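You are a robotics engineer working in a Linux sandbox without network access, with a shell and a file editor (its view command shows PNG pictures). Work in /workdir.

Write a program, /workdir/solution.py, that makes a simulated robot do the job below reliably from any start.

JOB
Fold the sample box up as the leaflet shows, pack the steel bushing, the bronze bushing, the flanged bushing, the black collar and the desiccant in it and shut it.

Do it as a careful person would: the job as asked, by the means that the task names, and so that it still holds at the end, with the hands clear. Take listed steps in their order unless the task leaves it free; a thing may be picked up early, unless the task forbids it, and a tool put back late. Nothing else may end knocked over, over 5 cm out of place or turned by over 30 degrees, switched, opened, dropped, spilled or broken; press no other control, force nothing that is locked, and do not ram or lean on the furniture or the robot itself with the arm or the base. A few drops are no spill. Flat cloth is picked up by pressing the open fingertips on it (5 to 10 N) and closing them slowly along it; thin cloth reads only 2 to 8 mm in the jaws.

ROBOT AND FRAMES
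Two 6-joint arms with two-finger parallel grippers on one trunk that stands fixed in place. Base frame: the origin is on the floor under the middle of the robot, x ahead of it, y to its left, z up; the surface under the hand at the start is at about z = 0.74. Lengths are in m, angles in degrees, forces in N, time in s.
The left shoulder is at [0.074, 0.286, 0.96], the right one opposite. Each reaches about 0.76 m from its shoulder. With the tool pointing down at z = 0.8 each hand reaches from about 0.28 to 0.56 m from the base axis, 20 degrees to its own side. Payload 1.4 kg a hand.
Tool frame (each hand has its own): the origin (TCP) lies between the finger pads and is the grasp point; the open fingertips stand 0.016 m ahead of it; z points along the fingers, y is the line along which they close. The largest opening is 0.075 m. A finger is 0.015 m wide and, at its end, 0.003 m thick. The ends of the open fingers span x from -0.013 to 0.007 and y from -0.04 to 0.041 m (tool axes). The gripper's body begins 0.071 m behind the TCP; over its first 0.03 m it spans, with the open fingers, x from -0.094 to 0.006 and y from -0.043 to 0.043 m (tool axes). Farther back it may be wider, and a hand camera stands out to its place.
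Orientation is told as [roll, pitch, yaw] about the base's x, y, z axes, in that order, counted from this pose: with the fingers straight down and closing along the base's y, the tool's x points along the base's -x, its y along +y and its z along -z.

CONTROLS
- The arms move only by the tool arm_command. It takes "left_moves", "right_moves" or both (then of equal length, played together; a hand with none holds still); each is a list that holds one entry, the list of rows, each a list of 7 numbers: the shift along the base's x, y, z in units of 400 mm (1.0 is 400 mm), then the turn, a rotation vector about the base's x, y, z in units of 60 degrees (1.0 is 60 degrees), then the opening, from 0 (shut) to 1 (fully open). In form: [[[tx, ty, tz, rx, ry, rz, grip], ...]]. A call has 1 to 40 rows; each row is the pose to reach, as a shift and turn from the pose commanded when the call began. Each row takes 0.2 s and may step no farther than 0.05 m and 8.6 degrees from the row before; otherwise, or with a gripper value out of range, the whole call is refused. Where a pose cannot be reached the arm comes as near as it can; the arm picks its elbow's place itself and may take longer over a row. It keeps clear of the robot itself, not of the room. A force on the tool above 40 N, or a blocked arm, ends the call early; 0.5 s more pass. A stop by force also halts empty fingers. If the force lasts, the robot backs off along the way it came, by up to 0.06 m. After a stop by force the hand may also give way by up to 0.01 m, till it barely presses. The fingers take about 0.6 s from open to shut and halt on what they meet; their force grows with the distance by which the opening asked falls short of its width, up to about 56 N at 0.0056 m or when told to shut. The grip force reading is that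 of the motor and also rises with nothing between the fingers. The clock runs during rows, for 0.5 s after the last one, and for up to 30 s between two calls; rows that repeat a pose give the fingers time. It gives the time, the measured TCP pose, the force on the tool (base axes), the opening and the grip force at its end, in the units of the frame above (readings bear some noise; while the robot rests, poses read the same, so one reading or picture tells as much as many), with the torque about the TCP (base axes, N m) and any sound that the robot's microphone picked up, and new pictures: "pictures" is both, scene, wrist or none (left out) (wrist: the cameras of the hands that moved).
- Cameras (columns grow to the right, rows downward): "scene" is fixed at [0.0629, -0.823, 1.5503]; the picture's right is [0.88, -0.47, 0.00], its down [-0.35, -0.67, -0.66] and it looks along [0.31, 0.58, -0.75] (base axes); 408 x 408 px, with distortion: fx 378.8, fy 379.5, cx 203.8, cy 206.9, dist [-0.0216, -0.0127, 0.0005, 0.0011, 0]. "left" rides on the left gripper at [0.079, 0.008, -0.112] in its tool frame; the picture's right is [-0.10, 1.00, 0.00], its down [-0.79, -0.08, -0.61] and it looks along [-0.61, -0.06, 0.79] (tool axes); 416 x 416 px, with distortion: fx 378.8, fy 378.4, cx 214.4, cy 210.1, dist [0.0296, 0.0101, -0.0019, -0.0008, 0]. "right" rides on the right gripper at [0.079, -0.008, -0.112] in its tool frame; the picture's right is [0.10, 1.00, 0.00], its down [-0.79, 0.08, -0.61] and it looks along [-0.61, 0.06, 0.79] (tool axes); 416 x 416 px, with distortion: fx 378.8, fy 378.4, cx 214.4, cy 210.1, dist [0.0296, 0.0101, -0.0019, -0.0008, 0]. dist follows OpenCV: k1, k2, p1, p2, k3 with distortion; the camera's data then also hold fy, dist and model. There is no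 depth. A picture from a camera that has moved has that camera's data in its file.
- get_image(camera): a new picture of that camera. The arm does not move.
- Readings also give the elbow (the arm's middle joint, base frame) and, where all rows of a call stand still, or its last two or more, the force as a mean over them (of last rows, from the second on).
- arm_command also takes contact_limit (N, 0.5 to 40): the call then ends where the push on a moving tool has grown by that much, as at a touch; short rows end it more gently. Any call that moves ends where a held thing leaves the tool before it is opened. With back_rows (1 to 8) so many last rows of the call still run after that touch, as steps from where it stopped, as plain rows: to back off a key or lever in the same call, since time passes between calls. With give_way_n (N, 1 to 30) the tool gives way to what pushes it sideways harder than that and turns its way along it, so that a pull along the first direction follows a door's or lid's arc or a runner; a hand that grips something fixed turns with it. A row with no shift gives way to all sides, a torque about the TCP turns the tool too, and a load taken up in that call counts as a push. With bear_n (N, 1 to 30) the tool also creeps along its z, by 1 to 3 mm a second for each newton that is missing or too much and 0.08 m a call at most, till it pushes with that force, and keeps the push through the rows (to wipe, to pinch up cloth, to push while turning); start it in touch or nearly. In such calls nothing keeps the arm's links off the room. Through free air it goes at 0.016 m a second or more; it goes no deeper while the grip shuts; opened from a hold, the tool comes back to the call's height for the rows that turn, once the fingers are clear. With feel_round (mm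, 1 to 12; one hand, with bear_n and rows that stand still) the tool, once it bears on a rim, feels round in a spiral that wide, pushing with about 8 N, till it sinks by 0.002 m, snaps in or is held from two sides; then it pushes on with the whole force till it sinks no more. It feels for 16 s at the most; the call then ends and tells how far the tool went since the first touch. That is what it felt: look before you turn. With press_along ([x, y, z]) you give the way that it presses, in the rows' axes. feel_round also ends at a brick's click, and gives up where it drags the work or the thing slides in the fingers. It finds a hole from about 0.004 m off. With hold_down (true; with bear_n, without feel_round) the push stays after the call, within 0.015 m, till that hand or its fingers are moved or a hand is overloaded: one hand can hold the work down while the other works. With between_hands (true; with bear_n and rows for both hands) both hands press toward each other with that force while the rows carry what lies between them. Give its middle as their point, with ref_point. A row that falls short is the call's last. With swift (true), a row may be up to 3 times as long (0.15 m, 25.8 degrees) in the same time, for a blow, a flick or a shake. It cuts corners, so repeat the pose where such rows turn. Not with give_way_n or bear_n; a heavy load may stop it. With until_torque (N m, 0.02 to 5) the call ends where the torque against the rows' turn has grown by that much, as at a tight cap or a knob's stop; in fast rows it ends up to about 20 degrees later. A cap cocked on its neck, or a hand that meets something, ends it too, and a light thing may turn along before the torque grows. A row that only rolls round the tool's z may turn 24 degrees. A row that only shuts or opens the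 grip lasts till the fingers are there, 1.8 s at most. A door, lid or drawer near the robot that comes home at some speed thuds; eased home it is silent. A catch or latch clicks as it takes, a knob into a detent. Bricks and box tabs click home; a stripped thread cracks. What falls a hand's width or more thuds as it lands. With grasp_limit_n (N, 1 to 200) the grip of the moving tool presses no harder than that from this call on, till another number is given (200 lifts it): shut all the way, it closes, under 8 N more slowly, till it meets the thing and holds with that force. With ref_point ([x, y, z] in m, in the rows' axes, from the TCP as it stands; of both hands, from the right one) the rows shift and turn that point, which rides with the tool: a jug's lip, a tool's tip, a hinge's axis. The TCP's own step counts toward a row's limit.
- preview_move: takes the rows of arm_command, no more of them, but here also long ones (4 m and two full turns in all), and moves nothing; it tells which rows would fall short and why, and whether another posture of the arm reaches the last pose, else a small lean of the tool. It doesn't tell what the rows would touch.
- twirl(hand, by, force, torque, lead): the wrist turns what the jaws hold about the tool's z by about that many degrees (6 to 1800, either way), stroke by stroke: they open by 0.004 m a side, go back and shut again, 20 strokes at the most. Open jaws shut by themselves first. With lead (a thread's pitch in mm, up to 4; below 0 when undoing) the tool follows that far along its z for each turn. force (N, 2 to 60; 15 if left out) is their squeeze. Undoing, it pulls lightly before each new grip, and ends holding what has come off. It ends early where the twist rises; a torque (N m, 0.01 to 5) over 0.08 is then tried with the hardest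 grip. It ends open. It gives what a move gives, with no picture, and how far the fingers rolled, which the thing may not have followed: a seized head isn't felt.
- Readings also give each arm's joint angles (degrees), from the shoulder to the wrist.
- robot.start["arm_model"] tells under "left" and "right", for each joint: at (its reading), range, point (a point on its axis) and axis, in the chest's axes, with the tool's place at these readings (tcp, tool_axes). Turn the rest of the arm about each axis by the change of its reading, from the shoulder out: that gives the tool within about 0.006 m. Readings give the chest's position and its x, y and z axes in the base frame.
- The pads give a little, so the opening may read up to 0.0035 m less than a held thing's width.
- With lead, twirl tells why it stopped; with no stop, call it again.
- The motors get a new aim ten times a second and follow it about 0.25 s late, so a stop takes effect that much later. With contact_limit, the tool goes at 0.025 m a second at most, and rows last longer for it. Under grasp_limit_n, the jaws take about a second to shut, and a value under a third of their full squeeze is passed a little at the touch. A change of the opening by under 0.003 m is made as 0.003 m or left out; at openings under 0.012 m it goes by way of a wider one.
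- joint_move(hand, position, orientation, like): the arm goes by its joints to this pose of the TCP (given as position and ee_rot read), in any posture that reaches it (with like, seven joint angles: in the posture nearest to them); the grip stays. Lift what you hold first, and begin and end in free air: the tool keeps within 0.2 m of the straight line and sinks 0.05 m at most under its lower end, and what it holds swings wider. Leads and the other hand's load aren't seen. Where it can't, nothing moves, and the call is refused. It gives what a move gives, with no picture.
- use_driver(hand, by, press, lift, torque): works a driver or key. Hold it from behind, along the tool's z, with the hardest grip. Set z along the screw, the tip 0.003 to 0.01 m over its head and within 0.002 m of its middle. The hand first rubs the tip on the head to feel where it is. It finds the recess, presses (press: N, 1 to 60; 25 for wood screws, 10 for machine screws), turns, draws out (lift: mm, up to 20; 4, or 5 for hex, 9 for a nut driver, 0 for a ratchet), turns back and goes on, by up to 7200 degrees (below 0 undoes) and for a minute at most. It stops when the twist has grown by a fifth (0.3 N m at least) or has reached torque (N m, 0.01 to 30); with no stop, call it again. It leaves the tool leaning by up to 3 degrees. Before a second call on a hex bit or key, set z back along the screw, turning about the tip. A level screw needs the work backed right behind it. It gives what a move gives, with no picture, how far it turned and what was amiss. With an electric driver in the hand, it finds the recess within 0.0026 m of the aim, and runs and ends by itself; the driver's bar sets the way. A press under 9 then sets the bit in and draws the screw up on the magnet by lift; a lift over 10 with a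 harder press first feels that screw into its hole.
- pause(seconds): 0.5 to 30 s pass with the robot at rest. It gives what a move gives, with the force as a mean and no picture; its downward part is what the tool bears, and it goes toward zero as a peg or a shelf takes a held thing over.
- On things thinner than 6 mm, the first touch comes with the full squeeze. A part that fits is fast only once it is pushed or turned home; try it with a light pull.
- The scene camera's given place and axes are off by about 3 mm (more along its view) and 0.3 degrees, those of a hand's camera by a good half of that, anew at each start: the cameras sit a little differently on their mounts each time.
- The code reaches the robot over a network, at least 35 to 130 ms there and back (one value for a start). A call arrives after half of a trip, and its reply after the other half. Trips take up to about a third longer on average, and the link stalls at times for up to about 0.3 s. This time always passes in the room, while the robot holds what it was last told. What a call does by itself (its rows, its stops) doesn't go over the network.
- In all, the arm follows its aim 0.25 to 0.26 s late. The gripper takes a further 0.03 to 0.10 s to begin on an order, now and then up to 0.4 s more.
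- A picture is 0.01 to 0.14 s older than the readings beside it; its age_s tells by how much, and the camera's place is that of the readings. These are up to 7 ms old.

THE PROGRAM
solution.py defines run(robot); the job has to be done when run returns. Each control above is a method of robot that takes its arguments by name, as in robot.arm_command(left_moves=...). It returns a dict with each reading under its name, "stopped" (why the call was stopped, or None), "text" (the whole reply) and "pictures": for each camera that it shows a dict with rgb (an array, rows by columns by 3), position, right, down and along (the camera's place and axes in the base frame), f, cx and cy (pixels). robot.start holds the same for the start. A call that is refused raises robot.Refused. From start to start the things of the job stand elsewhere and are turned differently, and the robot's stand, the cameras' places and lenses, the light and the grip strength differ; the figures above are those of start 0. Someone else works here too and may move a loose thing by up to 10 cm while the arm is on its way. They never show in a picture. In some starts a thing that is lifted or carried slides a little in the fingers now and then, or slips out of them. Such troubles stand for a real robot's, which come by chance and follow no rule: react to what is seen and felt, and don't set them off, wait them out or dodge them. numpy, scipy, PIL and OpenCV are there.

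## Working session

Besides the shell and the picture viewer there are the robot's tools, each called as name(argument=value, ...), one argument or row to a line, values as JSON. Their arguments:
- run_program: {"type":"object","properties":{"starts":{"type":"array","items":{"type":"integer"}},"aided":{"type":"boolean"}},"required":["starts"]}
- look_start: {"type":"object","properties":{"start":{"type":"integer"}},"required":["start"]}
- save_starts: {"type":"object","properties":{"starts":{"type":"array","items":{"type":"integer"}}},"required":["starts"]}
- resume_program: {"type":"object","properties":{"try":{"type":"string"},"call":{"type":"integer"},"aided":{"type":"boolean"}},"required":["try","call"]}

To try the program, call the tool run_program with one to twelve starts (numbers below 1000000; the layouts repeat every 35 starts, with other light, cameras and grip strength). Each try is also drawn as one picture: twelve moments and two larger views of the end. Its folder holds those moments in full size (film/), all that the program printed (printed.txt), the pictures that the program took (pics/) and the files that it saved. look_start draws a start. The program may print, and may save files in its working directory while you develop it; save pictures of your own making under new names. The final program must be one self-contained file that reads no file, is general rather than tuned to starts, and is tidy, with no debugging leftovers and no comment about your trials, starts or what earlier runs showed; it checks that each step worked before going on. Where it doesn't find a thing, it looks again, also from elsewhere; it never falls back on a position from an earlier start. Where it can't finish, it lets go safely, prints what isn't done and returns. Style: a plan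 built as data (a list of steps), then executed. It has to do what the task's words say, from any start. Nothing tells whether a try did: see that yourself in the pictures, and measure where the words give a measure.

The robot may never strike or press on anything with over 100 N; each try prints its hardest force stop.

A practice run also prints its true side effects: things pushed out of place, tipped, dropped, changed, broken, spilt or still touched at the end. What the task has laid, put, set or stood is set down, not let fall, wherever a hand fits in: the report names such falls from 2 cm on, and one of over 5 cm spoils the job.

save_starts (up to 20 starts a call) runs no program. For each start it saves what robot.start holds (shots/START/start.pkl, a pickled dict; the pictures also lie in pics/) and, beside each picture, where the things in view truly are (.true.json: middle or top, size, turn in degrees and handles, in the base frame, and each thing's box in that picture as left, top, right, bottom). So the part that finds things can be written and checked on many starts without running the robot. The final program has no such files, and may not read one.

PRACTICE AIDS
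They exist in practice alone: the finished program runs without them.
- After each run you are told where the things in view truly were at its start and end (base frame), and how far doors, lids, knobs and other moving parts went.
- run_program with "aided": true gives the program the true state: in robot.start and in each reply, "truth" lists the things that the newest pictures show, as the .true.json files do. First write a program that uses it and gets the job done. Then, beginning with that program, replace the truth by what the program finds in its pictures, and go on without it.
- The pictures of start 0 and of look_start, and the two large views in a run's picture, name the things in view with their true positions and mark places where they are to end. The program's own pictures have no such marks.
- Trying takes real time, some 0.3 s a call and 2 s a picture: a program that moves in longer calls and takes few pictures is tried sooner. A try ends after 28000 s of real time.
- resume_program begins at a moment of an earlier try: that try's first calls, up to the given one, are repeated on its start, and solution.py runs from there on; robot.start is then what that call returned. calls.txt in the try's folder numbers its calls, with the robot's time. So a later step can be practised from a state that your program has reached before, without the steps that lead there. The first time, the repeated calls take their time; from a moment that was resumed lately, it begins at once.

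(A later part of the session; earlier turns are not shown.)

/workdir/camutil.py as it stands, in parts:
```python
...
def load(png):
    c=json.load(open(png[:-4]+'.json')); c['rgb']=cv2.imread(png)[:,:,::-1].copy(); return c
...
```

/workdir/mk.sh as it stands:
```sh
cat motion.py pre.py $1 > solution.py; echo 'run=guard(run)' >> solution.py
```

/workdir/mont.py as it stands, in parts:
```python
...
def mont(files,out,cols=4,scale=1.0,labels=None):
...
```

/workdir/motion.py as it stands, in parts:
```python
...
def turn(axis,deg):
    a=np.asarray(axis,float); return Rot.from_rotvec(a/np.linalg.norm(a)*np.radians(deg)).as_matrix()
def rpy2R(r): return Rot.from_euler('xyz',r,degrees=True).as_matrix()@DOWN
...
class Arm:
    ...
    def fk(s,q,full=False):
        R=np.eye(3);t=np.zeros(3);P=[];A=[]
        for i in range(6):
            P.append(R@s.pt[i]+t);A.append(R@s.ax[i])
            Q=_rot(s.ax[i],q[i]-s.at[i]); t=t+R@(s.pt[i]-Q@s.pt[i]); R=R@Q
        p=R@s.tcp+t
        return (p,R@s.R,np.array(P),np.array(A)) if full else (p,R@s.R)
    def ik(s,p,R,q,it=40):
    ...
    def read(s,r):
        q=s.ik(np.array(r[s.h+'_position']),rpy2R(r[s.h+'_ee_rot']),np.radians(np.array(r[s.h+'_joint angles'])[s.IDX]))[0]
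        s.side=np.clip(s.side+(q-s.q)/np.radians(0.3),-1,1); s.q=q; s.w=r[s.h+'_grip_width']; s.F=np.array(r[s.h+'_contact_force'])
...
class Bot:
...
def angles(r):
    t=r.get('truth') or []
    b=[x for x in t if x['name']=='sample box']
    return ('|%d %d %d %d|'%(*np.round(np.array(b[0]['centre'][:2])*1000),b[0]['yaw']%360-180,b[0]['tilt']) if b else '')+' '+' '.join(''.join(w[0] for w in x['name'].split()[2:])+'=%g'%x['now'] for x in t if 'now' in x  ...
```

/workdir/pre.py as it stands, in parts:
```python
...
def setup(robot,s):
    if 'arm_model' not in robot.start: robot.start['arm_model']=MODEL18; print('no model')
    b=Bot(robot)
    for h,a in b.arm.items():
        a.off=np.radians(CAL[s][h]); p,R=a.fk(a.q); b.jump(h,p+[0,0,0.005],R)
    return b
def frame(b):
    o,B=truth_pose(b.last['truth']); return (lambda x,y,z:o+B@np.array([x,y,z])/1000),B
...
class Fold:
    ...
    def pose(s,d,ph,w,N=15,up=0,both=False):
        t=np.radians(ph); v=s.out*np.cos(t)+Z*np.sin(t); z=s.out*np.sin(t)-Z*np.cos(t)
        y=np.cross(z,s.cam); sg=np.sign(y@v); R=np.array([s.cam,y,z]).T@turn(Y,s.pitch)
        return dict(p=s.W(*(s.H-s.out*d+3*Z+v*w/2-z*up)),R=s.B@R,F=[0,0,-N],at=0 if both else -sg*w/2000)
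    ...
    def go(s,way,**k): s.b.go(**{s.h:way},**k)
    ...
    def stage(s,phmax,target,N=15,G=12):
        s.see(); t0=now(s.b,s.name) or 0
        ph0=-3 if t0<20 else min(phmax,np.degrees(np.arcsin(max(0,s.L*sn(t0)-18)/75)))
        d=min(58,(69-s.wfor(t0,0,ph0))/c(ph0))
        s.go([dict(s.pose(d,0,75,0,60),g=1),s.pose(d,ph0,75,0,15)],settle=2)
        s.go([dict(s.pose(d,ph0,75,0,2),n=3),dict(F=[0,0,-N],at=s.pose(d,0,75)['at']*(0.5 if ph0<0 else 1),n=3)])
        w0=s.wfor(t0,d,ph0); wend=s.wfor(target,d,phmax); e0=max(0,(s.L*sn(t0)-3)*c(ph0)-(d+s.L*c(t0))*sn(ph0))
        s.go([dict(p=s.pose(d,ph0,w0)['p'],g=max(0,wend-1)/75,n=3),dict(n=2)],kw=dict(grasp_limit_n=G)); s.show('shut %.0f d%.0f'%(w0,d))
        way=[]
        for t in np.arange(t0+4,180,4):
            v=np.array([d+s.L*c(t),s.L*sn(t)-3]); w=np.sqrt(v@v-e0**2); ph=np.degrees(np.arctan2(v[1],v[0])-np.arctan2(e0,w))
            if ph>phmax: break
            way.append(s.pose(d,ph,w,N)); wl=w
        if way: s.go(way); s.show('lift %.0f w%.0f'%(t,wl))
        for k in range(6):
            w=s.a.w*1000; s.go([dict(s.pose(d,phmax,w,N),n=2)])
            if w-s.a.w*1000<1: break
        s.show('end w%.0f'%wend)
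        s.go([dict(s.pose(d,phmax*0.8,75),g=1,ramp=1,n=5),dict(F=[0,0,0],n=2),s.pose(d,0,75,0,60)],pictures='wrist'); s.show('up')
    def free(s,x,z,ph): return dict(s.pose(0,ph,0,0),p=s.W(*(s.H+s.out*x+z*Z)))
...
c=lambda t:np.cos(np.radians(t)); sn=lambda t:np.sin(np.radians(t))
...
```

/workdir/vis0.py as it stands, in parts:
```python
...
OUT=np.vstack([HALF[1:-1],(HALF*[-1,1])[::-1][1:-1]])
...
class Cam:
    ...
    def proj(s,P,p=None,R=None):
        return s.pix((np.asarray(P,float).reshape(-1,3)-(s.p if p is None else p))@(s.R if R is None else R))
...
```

```bash
cd /workdir && cat camutil.py truthutil.py mont.py && cat > t3.py <<'E'
import numpy as np,cv2,pickle,json
exec(open('vis0.py').read())
ims=[]
for s in range(35):
    st=pickle.load(open(f'shots/{s}/start.pkl','rb')); c=Cam(st['pictures']['scene'])
    xs=np.arange(0.9,0.1,-0.004); ys=np.arange(0.5,-0.8,-0.004)
    P=np.stack(np.meshgrid(xs,ys,indexing='ij'),-1).reshape(-1,2); uv=c.proj(np.c_[P,np.full(len(P),0.74)]).reshape(len(xs),len(ys),2).astype(np.float32)
    im=cv2.remap(c.rgb,uv[...,0],uv[...,1],cv2.INTER_LINEAR)
    f=lambda x,y:(int((0.5-y)/0.004),int((0.9-x)/0.004))
    O=np.c_[0.39+OUT[:,0]/1000,-0.22+OUT[:,1]/1000]
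    cv2.polylines(im,[np.array([f(*o) for o in O])],True,(255,0,0),1)
    for t in json.load(open(f'shots/{s}/pics/000_scene.true.json'))['things']:
        if 'box' not in t['name']: cv2.circle(im,f(*t['centre'][:2]),6,(0,255,255),1)
    cv2.putText(im,str(s),(2,14),0,0.5,(255,255,0),1); ims.append(im)
M=np.vstack([np.hstack(ims[i:i+5]) for i in range(0,35,5)]); cv2.imwrite('v/a.png',M[...,::-1]); print(M.shape)
E
python3 t3.py
```

```text
import json,numpy as np,cv2
def load(png):
    c=json.load(open(png[:-4]+'.json')); c['rgb']=cv2.imread(png)[:,:,::-1].copy(); return c
def KD(c): return np.array([[c['f'],0,c['cx']],[0,c['fy'],c['cy']],[0,0,1.]]),np.array(c['dist'],float)
def proj(c,P):
    K,D=KD(c); R=np.array([c['right'],c['down'],c['along']]); Q=(np.asarray(P,float).reshape(-1,3)-np.array(c['position']))@R.T
    x=Q[:,0]/Q[:,2];y=Q[:,1]/Q[:,2];r=x*x+y*y;k=1+D[0]*r+D[1]*r*r
    u=x*k+2*D[2]*x*y+D[3]*(r+2*x*x);v=y*k+D[2]*(r+2*y*y)+2*D[3]*x*y
    o=np.stack([K[0,0]*u+K[0,2],K[1,1]*v+K[1,2]],1); o[(Q[:,2]<0.01)|(r>1.5)]=-1e4
    return o
def rect(c,o,ex,ey,w,h,res):
    u,v=np.meshgrid(np.arange(w),np.arange(h)); P=np.array(o)+res*(u[...,None]*np.array(ex)+v[...,None]*np.array(ey))
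    m=proj(c,P).reshape(h,w,2).astype(np.float32); return cv2.remap(c['rgb'],m[...,0],m[...,1],cv2.INTER_CUBIC)
def grid(im,step,x0,y0,dx,dy):
    im=im.copy()
    for k,u in enumerate(range(0,im.shape[1],step)):
        im[:,u]=im[:,u]*0.6+np.array([0,100,100]);cv2.putText(im,str(x0+k*dx),(u+1,10),0,0.35,(255,0,0))
    for k,v in enumerate(range(0,im.shape[0],step)):
        im[v]=im[v]*0.6+np.array([0,100,100]);cv2.putText(im,str(y0+k*dy),(1,v-1),0,0.35,(255,0,0))
    return im
import json,numpy as np
def truth_pose(things):
    d={x['name']:x for x in things}; c=np.array(d['sample box']['centre'])
    A=[];B=[]
    M={'back wall':[0,-.1053],'front wall':[0,.1053],'right side':[-.1202,0],'left side':[.1202,0],'wall top':[0,.1322],'inner wall':[0,.1585],'right back ear':[-.12,-.1047],'right front ear':[-.12,.1074],'left front ear':[.12,.1074],'left back ear':[.12,-.1047],'lid':[0,-.2051],'right lid wing':[-.1101,-.2083]}
    A.append([0,0]);B.append(c[:2])
    for k,v in M.items():
        if 'sample box '+k in d: A.append(v);B.append(d['sample box '+k]['centre'][:2])
    A=np.array(A)@[1,1j];B=np.array(B)@[1,1j]
    r=np.sum((B-B.mean())*np.conj(A-A.mean()));r/=abs(r);t=B.mean()-r*A.mean()
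    return np.array([t.real,t.imag]),np.angle(r)
def start_things(s):
    out={}
    for c in('scene','left','right'):
        for x in json.load(open(f'shots/{s}/pics/000_{c}.true.json'))['things']: out[x['name']]=x
    return list(out.values())
import sys
from PIL import Image, ImageDraw
def mont(files,out,cols=4,scale=1.0,labels=None):
    ims=[Image.open(f).convert('RGB') for f in files]
    w=int(max(i.width for i in ims)*scale);h=int(max(i.height for i in ims)*scale)
    rows=(len(ims)+cols-1)//cols
    M=Image.new('RGB',(w*cols,h*rows))
    for k,i in enumerate(ims):
        i=i.resize((int(i.width*scale),int(i.height*scale)),Image.LANCZOS)
        ImageDraw.Draw(i).text((3,3),labels[k] if labels else files[k][-28:],fill=(255,255,0))
        M.paste(i,(w*(k%cols),h*(k//cols)))
    M.save(out)
if __name__=='__main__':
    mont(sys.argv[4:],sys.argv[1],int(sys.argv[2]),float(sys.argv[3]))
(1400, 1625, 3)
```

View /workdir/v/a.png

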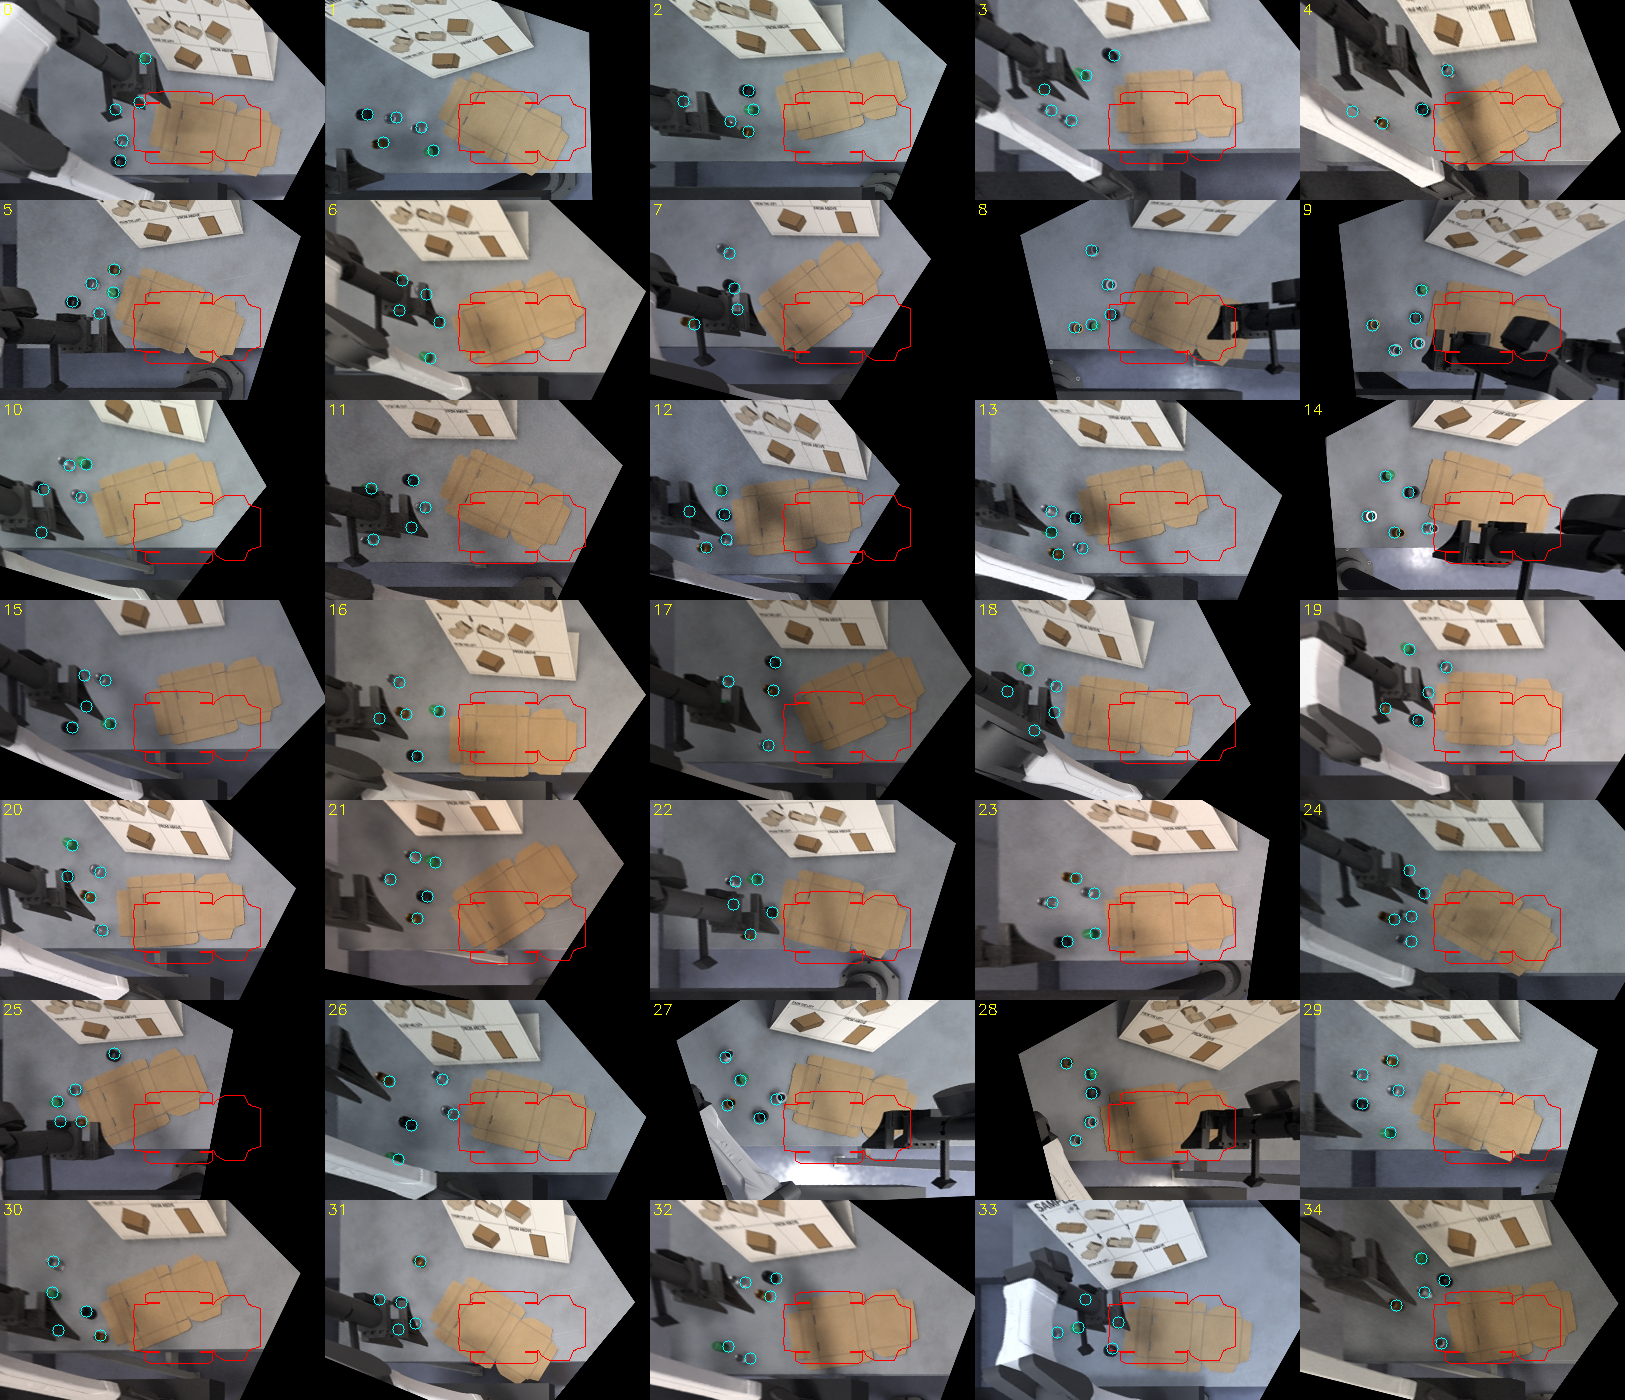

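```bash
cd /workdir && cat > exp4.py <<'E'
def run(robot):
    b=Bot(robot); b.verbose=False
    b.go(right=[dict(p=[0.4,-0.45,0.98],R=rpy2R([0,0,-90])@turn(Y,15))],pictures='wrist')
    b.go(right=[dict(p=[0.4,-0.45,0.98],R=rpy2R([0,0,90]))],pictures='wrist')
E
sh mk.sh exp4.py
```

```text
(no output)
```

run_program(
  starts=[25],
)

```text
start 25: the program ran to its end; ended at 0 s after 0 calls; force stops 0; side effects: none; picture: runs/025_start25/film.png
truly, at the start (base frame, m): sample box middle [0.498, -0.005, 0.741], turned -158.0 degrees; steel bushing middle [0.541, 0.197, 0.75], turned 109.0 degrees; sample box inside top [0.499, -0.006, 0.743], turned -158.0 degrees; bronze bushing middle [0.413, 0.176, 0.75], turned 132.0 degrees; flanged bushing middle [0.415, 0.259, 0.75], turned -87.0 degrees; black collar middle [0.684, 0.044, 0.748], turned 101.0 degrees; desiccant middle [0.496, 0.269, 0.75], turned 180.0 degrees; sample box right side middle [0.387, -0.049, 0.741], turned to 0.0 degrees (shut 90.0, open 0.0); sample box right back ear middle [0.426, -0.146, 0.741], turned to 0.0 degrees (shut 90.0, open 0.0); sample box right front ear middle [0.347, 0.05, 0.741], turned to -0.0 degrees (shut 90.0, open 0.0); sample box inner wall middle [0.44, 0.142, 0.741], turned to 0.0 degrees (shut 90.0, open 0.0); sample box wall top middle [0.449, 0.118, 0.741], turned to -0.0 degrees (shut 90.0, open 0.0); sample box back wall middle [0.537, -0.103, 0.741], turned to -0.0 degrees (shut 90.0, open 0.0); sample box right lid wing middle [0.473, -0.239, 0.741], turned to 0.0 degrees (shut 90.0, open 0.0); sample box front wall middle [0.459, 0.093, 0.741], turned to -0.0 degrees (shut 90.0, open 0.0); sample box left front ear middle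 [0.57, 0.139, 0.741], turned to -0.0 degrees (shut 90.0, open 0.0)
truly, at the end (base frame, m): sample box middle [0.498, -0.005, 0.741], turned -158.0 degrees; steel bushing middle [0.541, 0.197, 0.75], turned 109.0 degrees; sample box inside top [0.499, -0.006, 0.743], turned -158.0 degrees; bronze bushing middle [0.413, 0.176, 0.75], turned 132.0 degrees; flanged bushing middle [0.415, 0.259, 0.75], turned -87.0 degrees; black collar middle [0.684, 0.044, 0.748], turned 101.0 degrees; desiccant middle [0.496, 0.269, 0.75], turned 180.0 degrees; sample box right side middle [0.387, -0.049, 0.741], turned to 0.0 degrees (shut 90.0, open 0.0); sample box right back ear middle [0.426, -0.146, 0.741], turned to 0.0 degrees (shut 90.0, open 0.0); sample box right front ear middle [0.347, 0.05, 0.741], turned to -0.0 degrees (shut 90.0, open 0.0); sample box inner wall middle [0.44, 0.142, 0.741], turned to 0.0 degrees (shut 90.0, open 0.0); sample box wall top middle [0.449, 0.118, 0.741], turned to -0.0 degrees (shut 90.0, open 0.0); sample box back wall middle [0.537, -0.103, 0.741], turned to -0.0 degrees (shut 90.0, open 0.0); sample box right lid wing middle [0.473, -0.239, 0.741], turned to 0.0 degrees (shut 90.0, open 0.0); sample box front wall middle [0.459, 0.093, 0.741], turned to -0.0 degrees (shut 90.0, open 0.0); sample box left front ear middle [0.57, 0.139, 0.741], turned to -0.0 degrees (shut 90.0, open 0.0)
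truly, parts that move: sample box right side turns from 90 (shut) to 0 (open) degrees: 0 at the start, 0 to 0 on the way, 0 at the end; sample box right back ear turns from 90 (shut) to 0 (open) degrees: 0 at the start, 0 to 0 on the way, 0 at the end; sample box right front ear turns from 90 (shut) to 0 (open) degrees: -0 at the start, -0 to -0 on the way, -0 at the end; sample box inner wall turns from 90 (shut) to 0 (open) degrees: 0 at the start, 0 to 0 on the way, 0 at the end; sample box wall top turns from 90 (shut) to 0 (open) degrees: -0 at the start, -0 to -0 on the way, -0 at the end; sample box back wall turns from 90 (shut) to 0 (open) degrees: -0 at the start, -0 to -0 on the way, -0 at the end; sample box right lid wing turns from 90 (shut) to 0 (open) degrees: 0 at the start, 0 to 0 on the way, 0 at the end; sample box front wall turns from 90 (shut) to 0 (open) degrees: -0 at the start, -0 to -0 on the way, -0 at the end
ERR UNREACHABLE right [ 390.2 -404.6  974.5] 9
```

```bash
cd /workdir && cat > exp4.py <<'E'
def run(robot):
    b=setup(robot,18); b.verbose=False; a=b.arm['right']
    b.go(right=[dict(p=[0.38,-0.45,0.88],R=rpy2R([0,0,90])@turn(Y,-15))],pictures='both')
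    for N,mu,dy in ((5,0,-50),(5,.5,-50),(10,.5,-50),(10,.5,50),(3,.5,-50)):
        W,B=frame(b); R=B@rpy2R([0,0,0]); p=W(0,-40,3); o=W(0,0,0)
        b.go(right=[dict(p=p+.05*Z,R=R,g=1),dict(p=p+.008*Z)],settle=1)
        b.go(right=[dict(p=p),dict(F=[0,0,-N],n=2)]); p0=a.pose()[0]
        b.go(right=[dict(F=[0,np.sign(dy)*mu*N,-N]),dict(p=p+Y*dy/1000)],step=0.01,pictures='wrist'); p1=a.pose()[0]
        print(N,mu,dy,'start',(p0-p)*1000,'hand',(p1-p0)*1000,'box',(frame(b)[0](0,0,0)-o)*1000,a.F,angles(b.last))
        b.go(right=[dict(F=[0,0,0]),dict(p=p1+.05*Z)],pictures='both')
E
sh mk.sh exp4.py
```

```text
(no output)
```

run_program(
  starts=[18],
  aided=true,
)

```text
start 18: the program ran to its end; ended at 39 s after 28 calls; force stops 0; side effects: none; picture: runs/026_start18/film.png
truly, at the start (base frame, m): sample box middle [0.44, -0.05, 0.741], turned 172.0 degrees; steel bushing middle [0.452, 0.182, 0.75], turned -140.0 degrees; sample box inside top [0.439, -0.052, 0.743], turned 172.0 degrees; bronze bushing middle [0.378, 0.263, 0.75], turned -98.0 degrees; flanged bushing middle [0.555, 0.176, 0.75], turned 108.0 degrees; black collar middle [0.534, 0.37, 0.748], turned 83.0 degrees; desiccant middle [0.618, 0.286, 0.75], turned -32.0 degrees; sample box right side middle [0.321, -0.034, 0.741], turned to 0.0 degrees (shut 90.0, open 0.0); sample box right front ear middle [0.336, 0.073, 0.741], turned to -0.0 degrees (shut 90.0, open 0.0); sample box right back ear middle [0.306, -0.137, 0.741], turned to 0.0 degrees (shut 90.0, open 0.0); sample box inner wall middle [0.461, 0.107, 0.741], turned to 0.0 degrees (shut 90.0, open 0.0); sample box front wall middle [0.454, 0.054, 0.741], turned to -0.0 degrees (shut 90.0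, open 0.0); sample box wall top middle [0.458, 0.081, 0.741], turned to -0.0 degrees (shut 90.0, open 0.0); sample box back wall middle [0.425, -0.154, 0.741], turned to -0.0 degrees (shut 90.0, open 0.0); sample box right lid wing middle [0.302, -0.241, 0.741], turned to 0.0 degrees (shut 90.0, open 0.0); sample box lid middle [0.411, -0.253, 0.741], turned to 0.0 degrees (shut 90.0, open 0.0)
truly, at the end (base frame, m): sample box middle [0.432, -0.144, 0.741], turned 170.0 degrees; steel bushing middle [0.452, 0.182, 0.75], turned -140.0 degrees; sample box inside top [0.431, -0.145, 0.743], turned 170.0 degrees; bronze bushing middle [0.378, 0.263, 0.75], turned -98.0 degrees; flanged bushing middle [0.555, 0.176, 0.75], turned 108.0 degrees; black collar middle [0.534, 0.37, 0.748], turned 83.0 degrees; desiccant middle [0.618, 0.286, 0.75], turned -32.0 degrees; sample box back wall middle [0.413, -0.247, 0.741], turned to -0.0 degrees (shut 90.0, open 0.0); sample box left back ear middle [0.532, -0.268, 0.742], turned to 0.3 degrees (shut 90.0, open 0.0); sample box left side middle [0.55, -0.165, 0.742], turned to 0.2 degrees (shut 90.0, open 0.0); sample box right back ear middle [0.295, -0.226, 0.742], turned to 0.3 degrees (shut 90.0, open 0.0); sample box lid middle [0.396, -0.346, 0.741], turned to 0.0 degrees (shut 90.0, open 0.0); sample box right side middle [0.313, -0.123, 0.742], turned to 0.2 degrees (shut 90.0, open 0.0); sample box front wall middle [0.45, -0.04, 0.741], turned to 0.0 degrees (shut 90.0, open 0.0); sample box left lid wing middle [0.504, -0.368, 0.742], turned to 0.0 degrees (shut 90.0, open 0.0); sample box right lid wing middle [0.287, -0.33, 0.742], turned to 0.1 degrees (shut 90.0, open 0.0)
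truly, parts that move: sample box right side turns from 90 (shut) to 0 (open) degrees: 0 at the start, 0 to 0.2 on the way, 0.2 at the end; sample box right front ear turns from 90 (shut) to 0 (open) degrees: -0 at the start, -0 to -0 on the way, -0 at the end; sample box right back ear turns from 90 (shut) to 0 (open) degrees: 0 at the start, 0 to 0.3 on the way, 0.3 at the end; sample box inner wall turns from 90 (shut) to 0 (open) degrees: 0 at the start, 0 to 0 on the way, 0 at the end; sample box front wall turns from 90 (shut) to 0 (open) degrees: -0 at the start, -0 to 0.1 on the way, 0 at the end; sample box wall top turns from 90 (shut) to 0 (open) degrees: -0 at the start, -0 to -0 on the way, 0 at the end; sample box back wall turns from 90 (shut) to 0 (open) degrees: -0 at the start, -0 to 0.1 on the way, -0 at the end; sample box right lid wing turns from 90 (shut) to 0 (open) degrees: 0 at the start, 0 to 0.1 on the way, 0.1 at the end
5 0 -50 start [ 1.3  1.1 -0.4] hand [ -0.7 -37.8   1.8] box [ -1.8 -27.4   0. ] [4.1 4.1 1.7] |438 -77 -8 0| 
5 0.5 -50 start [ 0.8  0.2 -0.3] hand [ -2.5 -50.5  -0.1] box [ -2.4 -35.    0. ] [5.6 3.9 6.2] |435 -114 -8 0| 
10 0.5 -50 start [ 0.9  0.6 -1.4] hand [  0.7 -52.6   0.1] box [  1.4 -44.4   0. ] [2.7 4.9 8.2] |436 -159 -10 0| 
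10 0.5 50 start [ 1.5 -0.7 -1.4] hand [-0.7 53.   0.2] box [-3.6 42.4  0. ] [-3.5 -5.8 10.5] |433 -118 -9 0| 
3 0.5 -50 start [ 1.2  0.9 -0.2] hand [ -0.5 -51.2   0.1] box [ -0.4 -26.8   0. ] [3.9 2.4 1.4] |432 -143 -10 0|
```

```bash
cd /workdir && ls runs/026_start18/pics | head -30; python3 mont.py v/a.png 3 1 runs/026_start18/pics/*_right.png 2>/dev/null; python3 - <<'E'
import sys; sys.argv=['x']
import glob
exec(open('/workdir/mont.py').read().split("if __name__")[0])
f=sorted(glob.glob('/workdir/runs/026_start18/pics/*_right.png')); mont(f[:3],'/workdir/v/a.png',3)
E
```

```text
000_left.json
000_left.png
000_right.json
000_right.png
000_scene.json
000_scene.png
003_right.json
003_right.png
003_scene.json
003_scene.png
008_right.json
008_right.png
009_right.json
009_right.png
009_scene.json
009_scene.png
013_right.json
013_right.png
014_right.json
014_right.png
014_scene.json
014_scene.png
018_right.json
018_right.png
019_right.json
019_right.png
019_scene.json
019_scene.png
023_right.json
023_right.png
```

View /workdir/v/a.png

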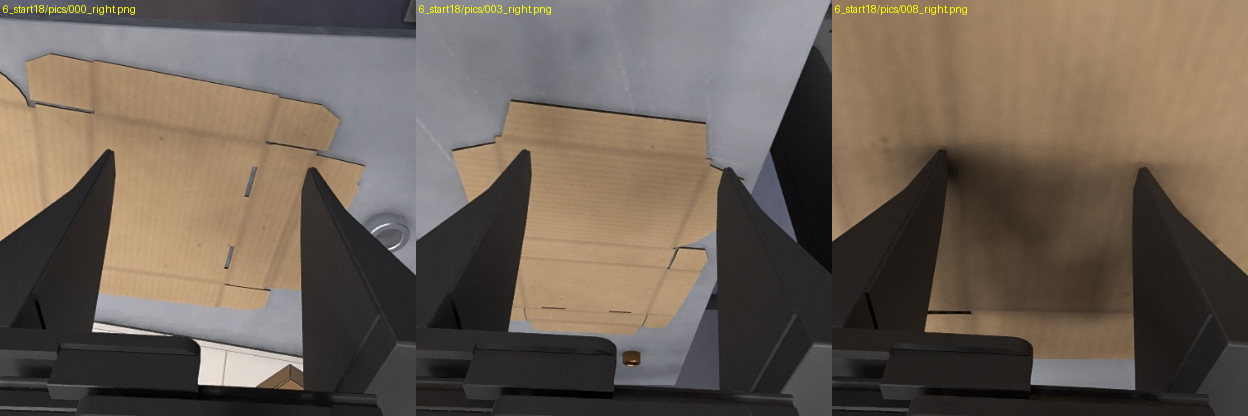

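View /workdir/runs/026_start18/film.png

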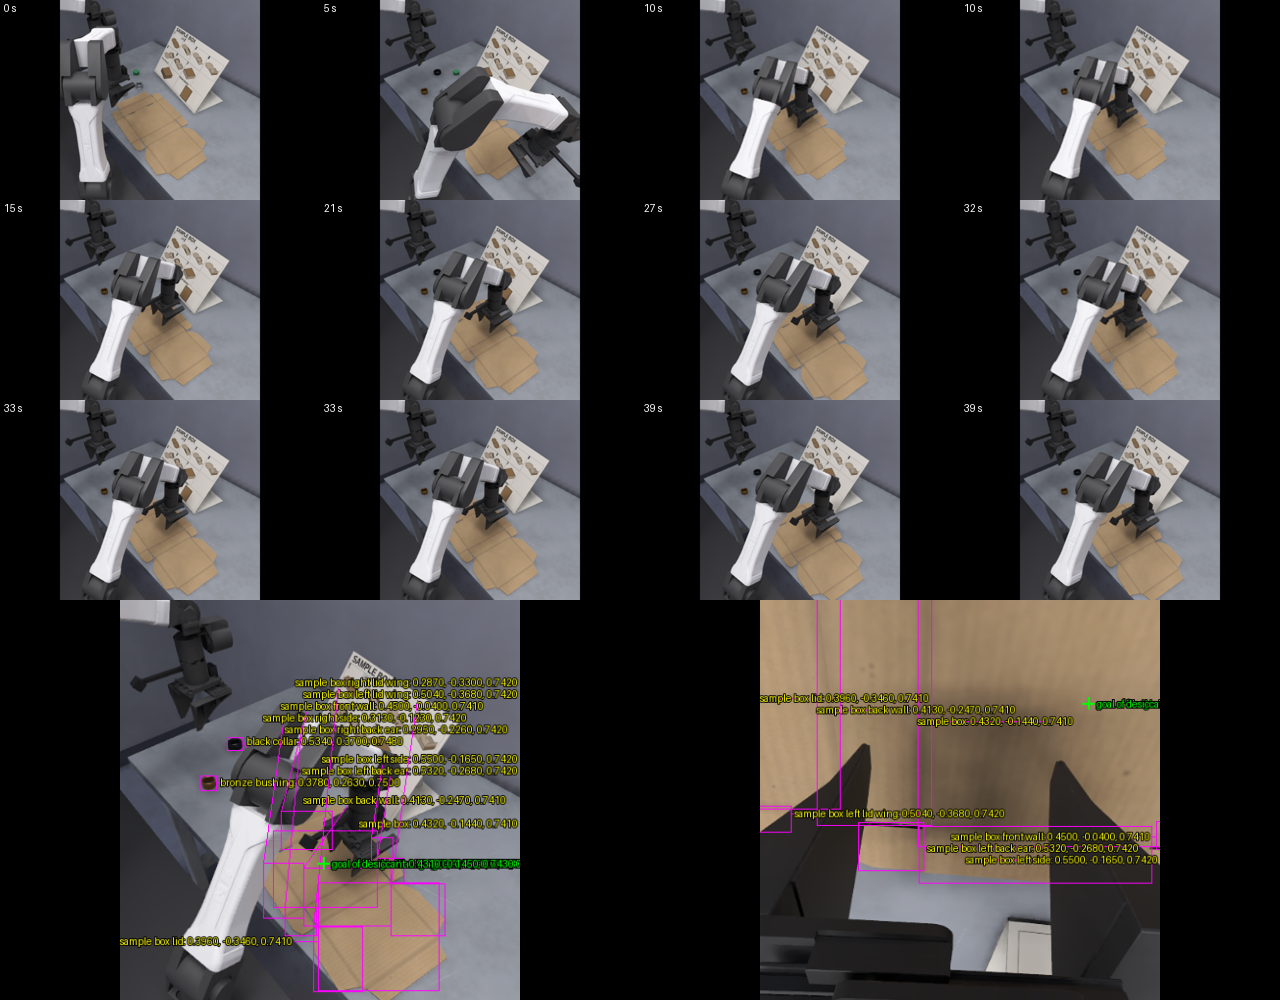

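```bash
cd /workdir
cat > t4.py <<'E'
import pickle,numpy as np,itertools
exec(open('motion.py').read())
st=pickle.load(open('shots/18/start.pkl','rb')); a=Arm(st,'right')
HAND=np.array([(x,y,z) for x in(-94,6) for y in(-43,43) for z in(-87,-117)]+[(x,y,z) for x in(70,115) for y in(-25,25) for z in(-110,-160)])/1000
def ok(p,R,q):
    q,e=a.ik(p-R@TIP,R,q,30)
    if e>1e-3: return None
    P=a.fk(q,True)[2]; m=np.degrees(np.minimum(q-a.rng[:,0],a.rng[:,1]-q)).min()
    if m<4 or np.hypot(P[3,0]-.06,P[3,1]+.3)<0.23 or np.degrees(q[2])<12 or (p+HAND@R.T)[:,2].min()<0.748: return None
    return q
def maxroll(o,B,H,out,L,off,cs,pt):
    al=np.cross(out,Z)
    cam=al*cs; az=np.arctan2(o[1]+.3,o[0]-.06); q=np.radians([np.degrees(az),30,90,50,90,0]); got=-1
    for ph in range(0,61,3):
        t=np.radians(ph); z=out*np.sin(t)-Z*np.cos(t); R=B@np.array([cam,np.cross(z,cam),z]).T@turn(Y,pt)
        x=(L-30)*max(0,1-ph/20)-20*np.sin(t)
        q=ok(o+B@(H+al*off+out*x+Z*15)/1000,R,q)
        if q is None: break
        if ph==0 and ok(o+B@(H+al*off+out*x+Z*80)/1000,R,q) is None: break
        got=ph
    return got
HS={'near':((-96.5,0),(-1,0),47),'far':((96.5,0),(1,0),47),'inner':((0,132),(0,1),50),'front':((0,81.6),(0,1),50),'nw':((-92,-220),(-1,0),38),'fw':((92,-220),(1,0),38),'flap':((0,-281),(0,-1),38)}
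for k,(H,u,L) in HS.items():
  u=np.array([*u,0.])
  for cs in(1,-1):
    print(k,'cam',np.cross(u,Z)[:2]*cs,' | '.join(' '.join('%2d'%maxroll(np.array([x,y,.74]),turn(Z,0),np.array([*H,0.]),u,L,0,cs,pt) for pt in(-20,-10,0,10,20)) for x,y in((.385,-.2),(.41,-.2),(.385,-.3),(.41,-.3))))
E
python3 t4.py
```

```text
near cam [0. 1.] -1 45 -1 -1 -1 | -1 42 42 45 48 | -1 -1 -1 -1 48 | 42 42 45 45 45
near cam [-0. -1.] -1 48 45 42 42 | 45 42 42 39 36 | -1 -1 -1 -1 48 | 42 42 45 45 45
far cam [ 0. -1.] 45 48 57 60 54 | 51 57 60 60 54 | 42 42 42 48 54 | 51 48 51 57 54
far cam [-0.  1.] 54 48 45 45 48 | 60 54 51 54 54 | 42 42 42 48 54 | 51 48 51 57 54
inner cam [1. 0.] -1 -1 -1 -1 -1 | -1 -1 -1 -1 -1 | -1 -1 -1 -1 -1 | -1 -1 -1 -1 -1
inner cam [-1. -0.] 60 60 60 60 -1 | 60 60 60 60 -1 | 60 60 60 60 54 | 60 60 60 60 -1
front cam [1. 0.] -1 -1 -1 -1 -1 | -1 -1 -1 -1 -1 | -1 -1 -1 -1 -1 | -1 -1 -1 -1 -1
front cam [-1. -0.] 60 60 60 60 -1 | 60 60 60 60 -1 | 60 60 60 60 54 | 60 60 60 60 48
nw cam [0. 1.] 48 45 45 42 39 | 45 42 39 36 33 | 48 42 39 33 27 | 42 39 33 27 21
nw cam [-0. -1.] -1 -1 45 -1 -1 | -1 39 42 45 48 | -1 -1 -1 -1 -1 | -1 -1 -1 -1 -1
fw cam [ 0. -1.] 27 48 45 45 48 | 60 57 51 51 54 | -1 -1  6 57 54 | -1 -1 21 60 54
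fw cam [-0.  1.] 45 51 60 60 54 | 54 57 60 60 54 | 60 60 60 -1 -1 | 60 60 -1 -1 -1
flap cam [-1.  0.] 60 60 60 60 54 | 60 60 60 60 -1 | 60 60 60 60 -1 | 60 60 60 -1 -1
flap cam [ 1. -0.] -1 -1 -1 -1 -1 | -1 -1 -1 -1 -1 | -1 -1 -1 -1 -1 | -1 -1 -1 -1 -1
```

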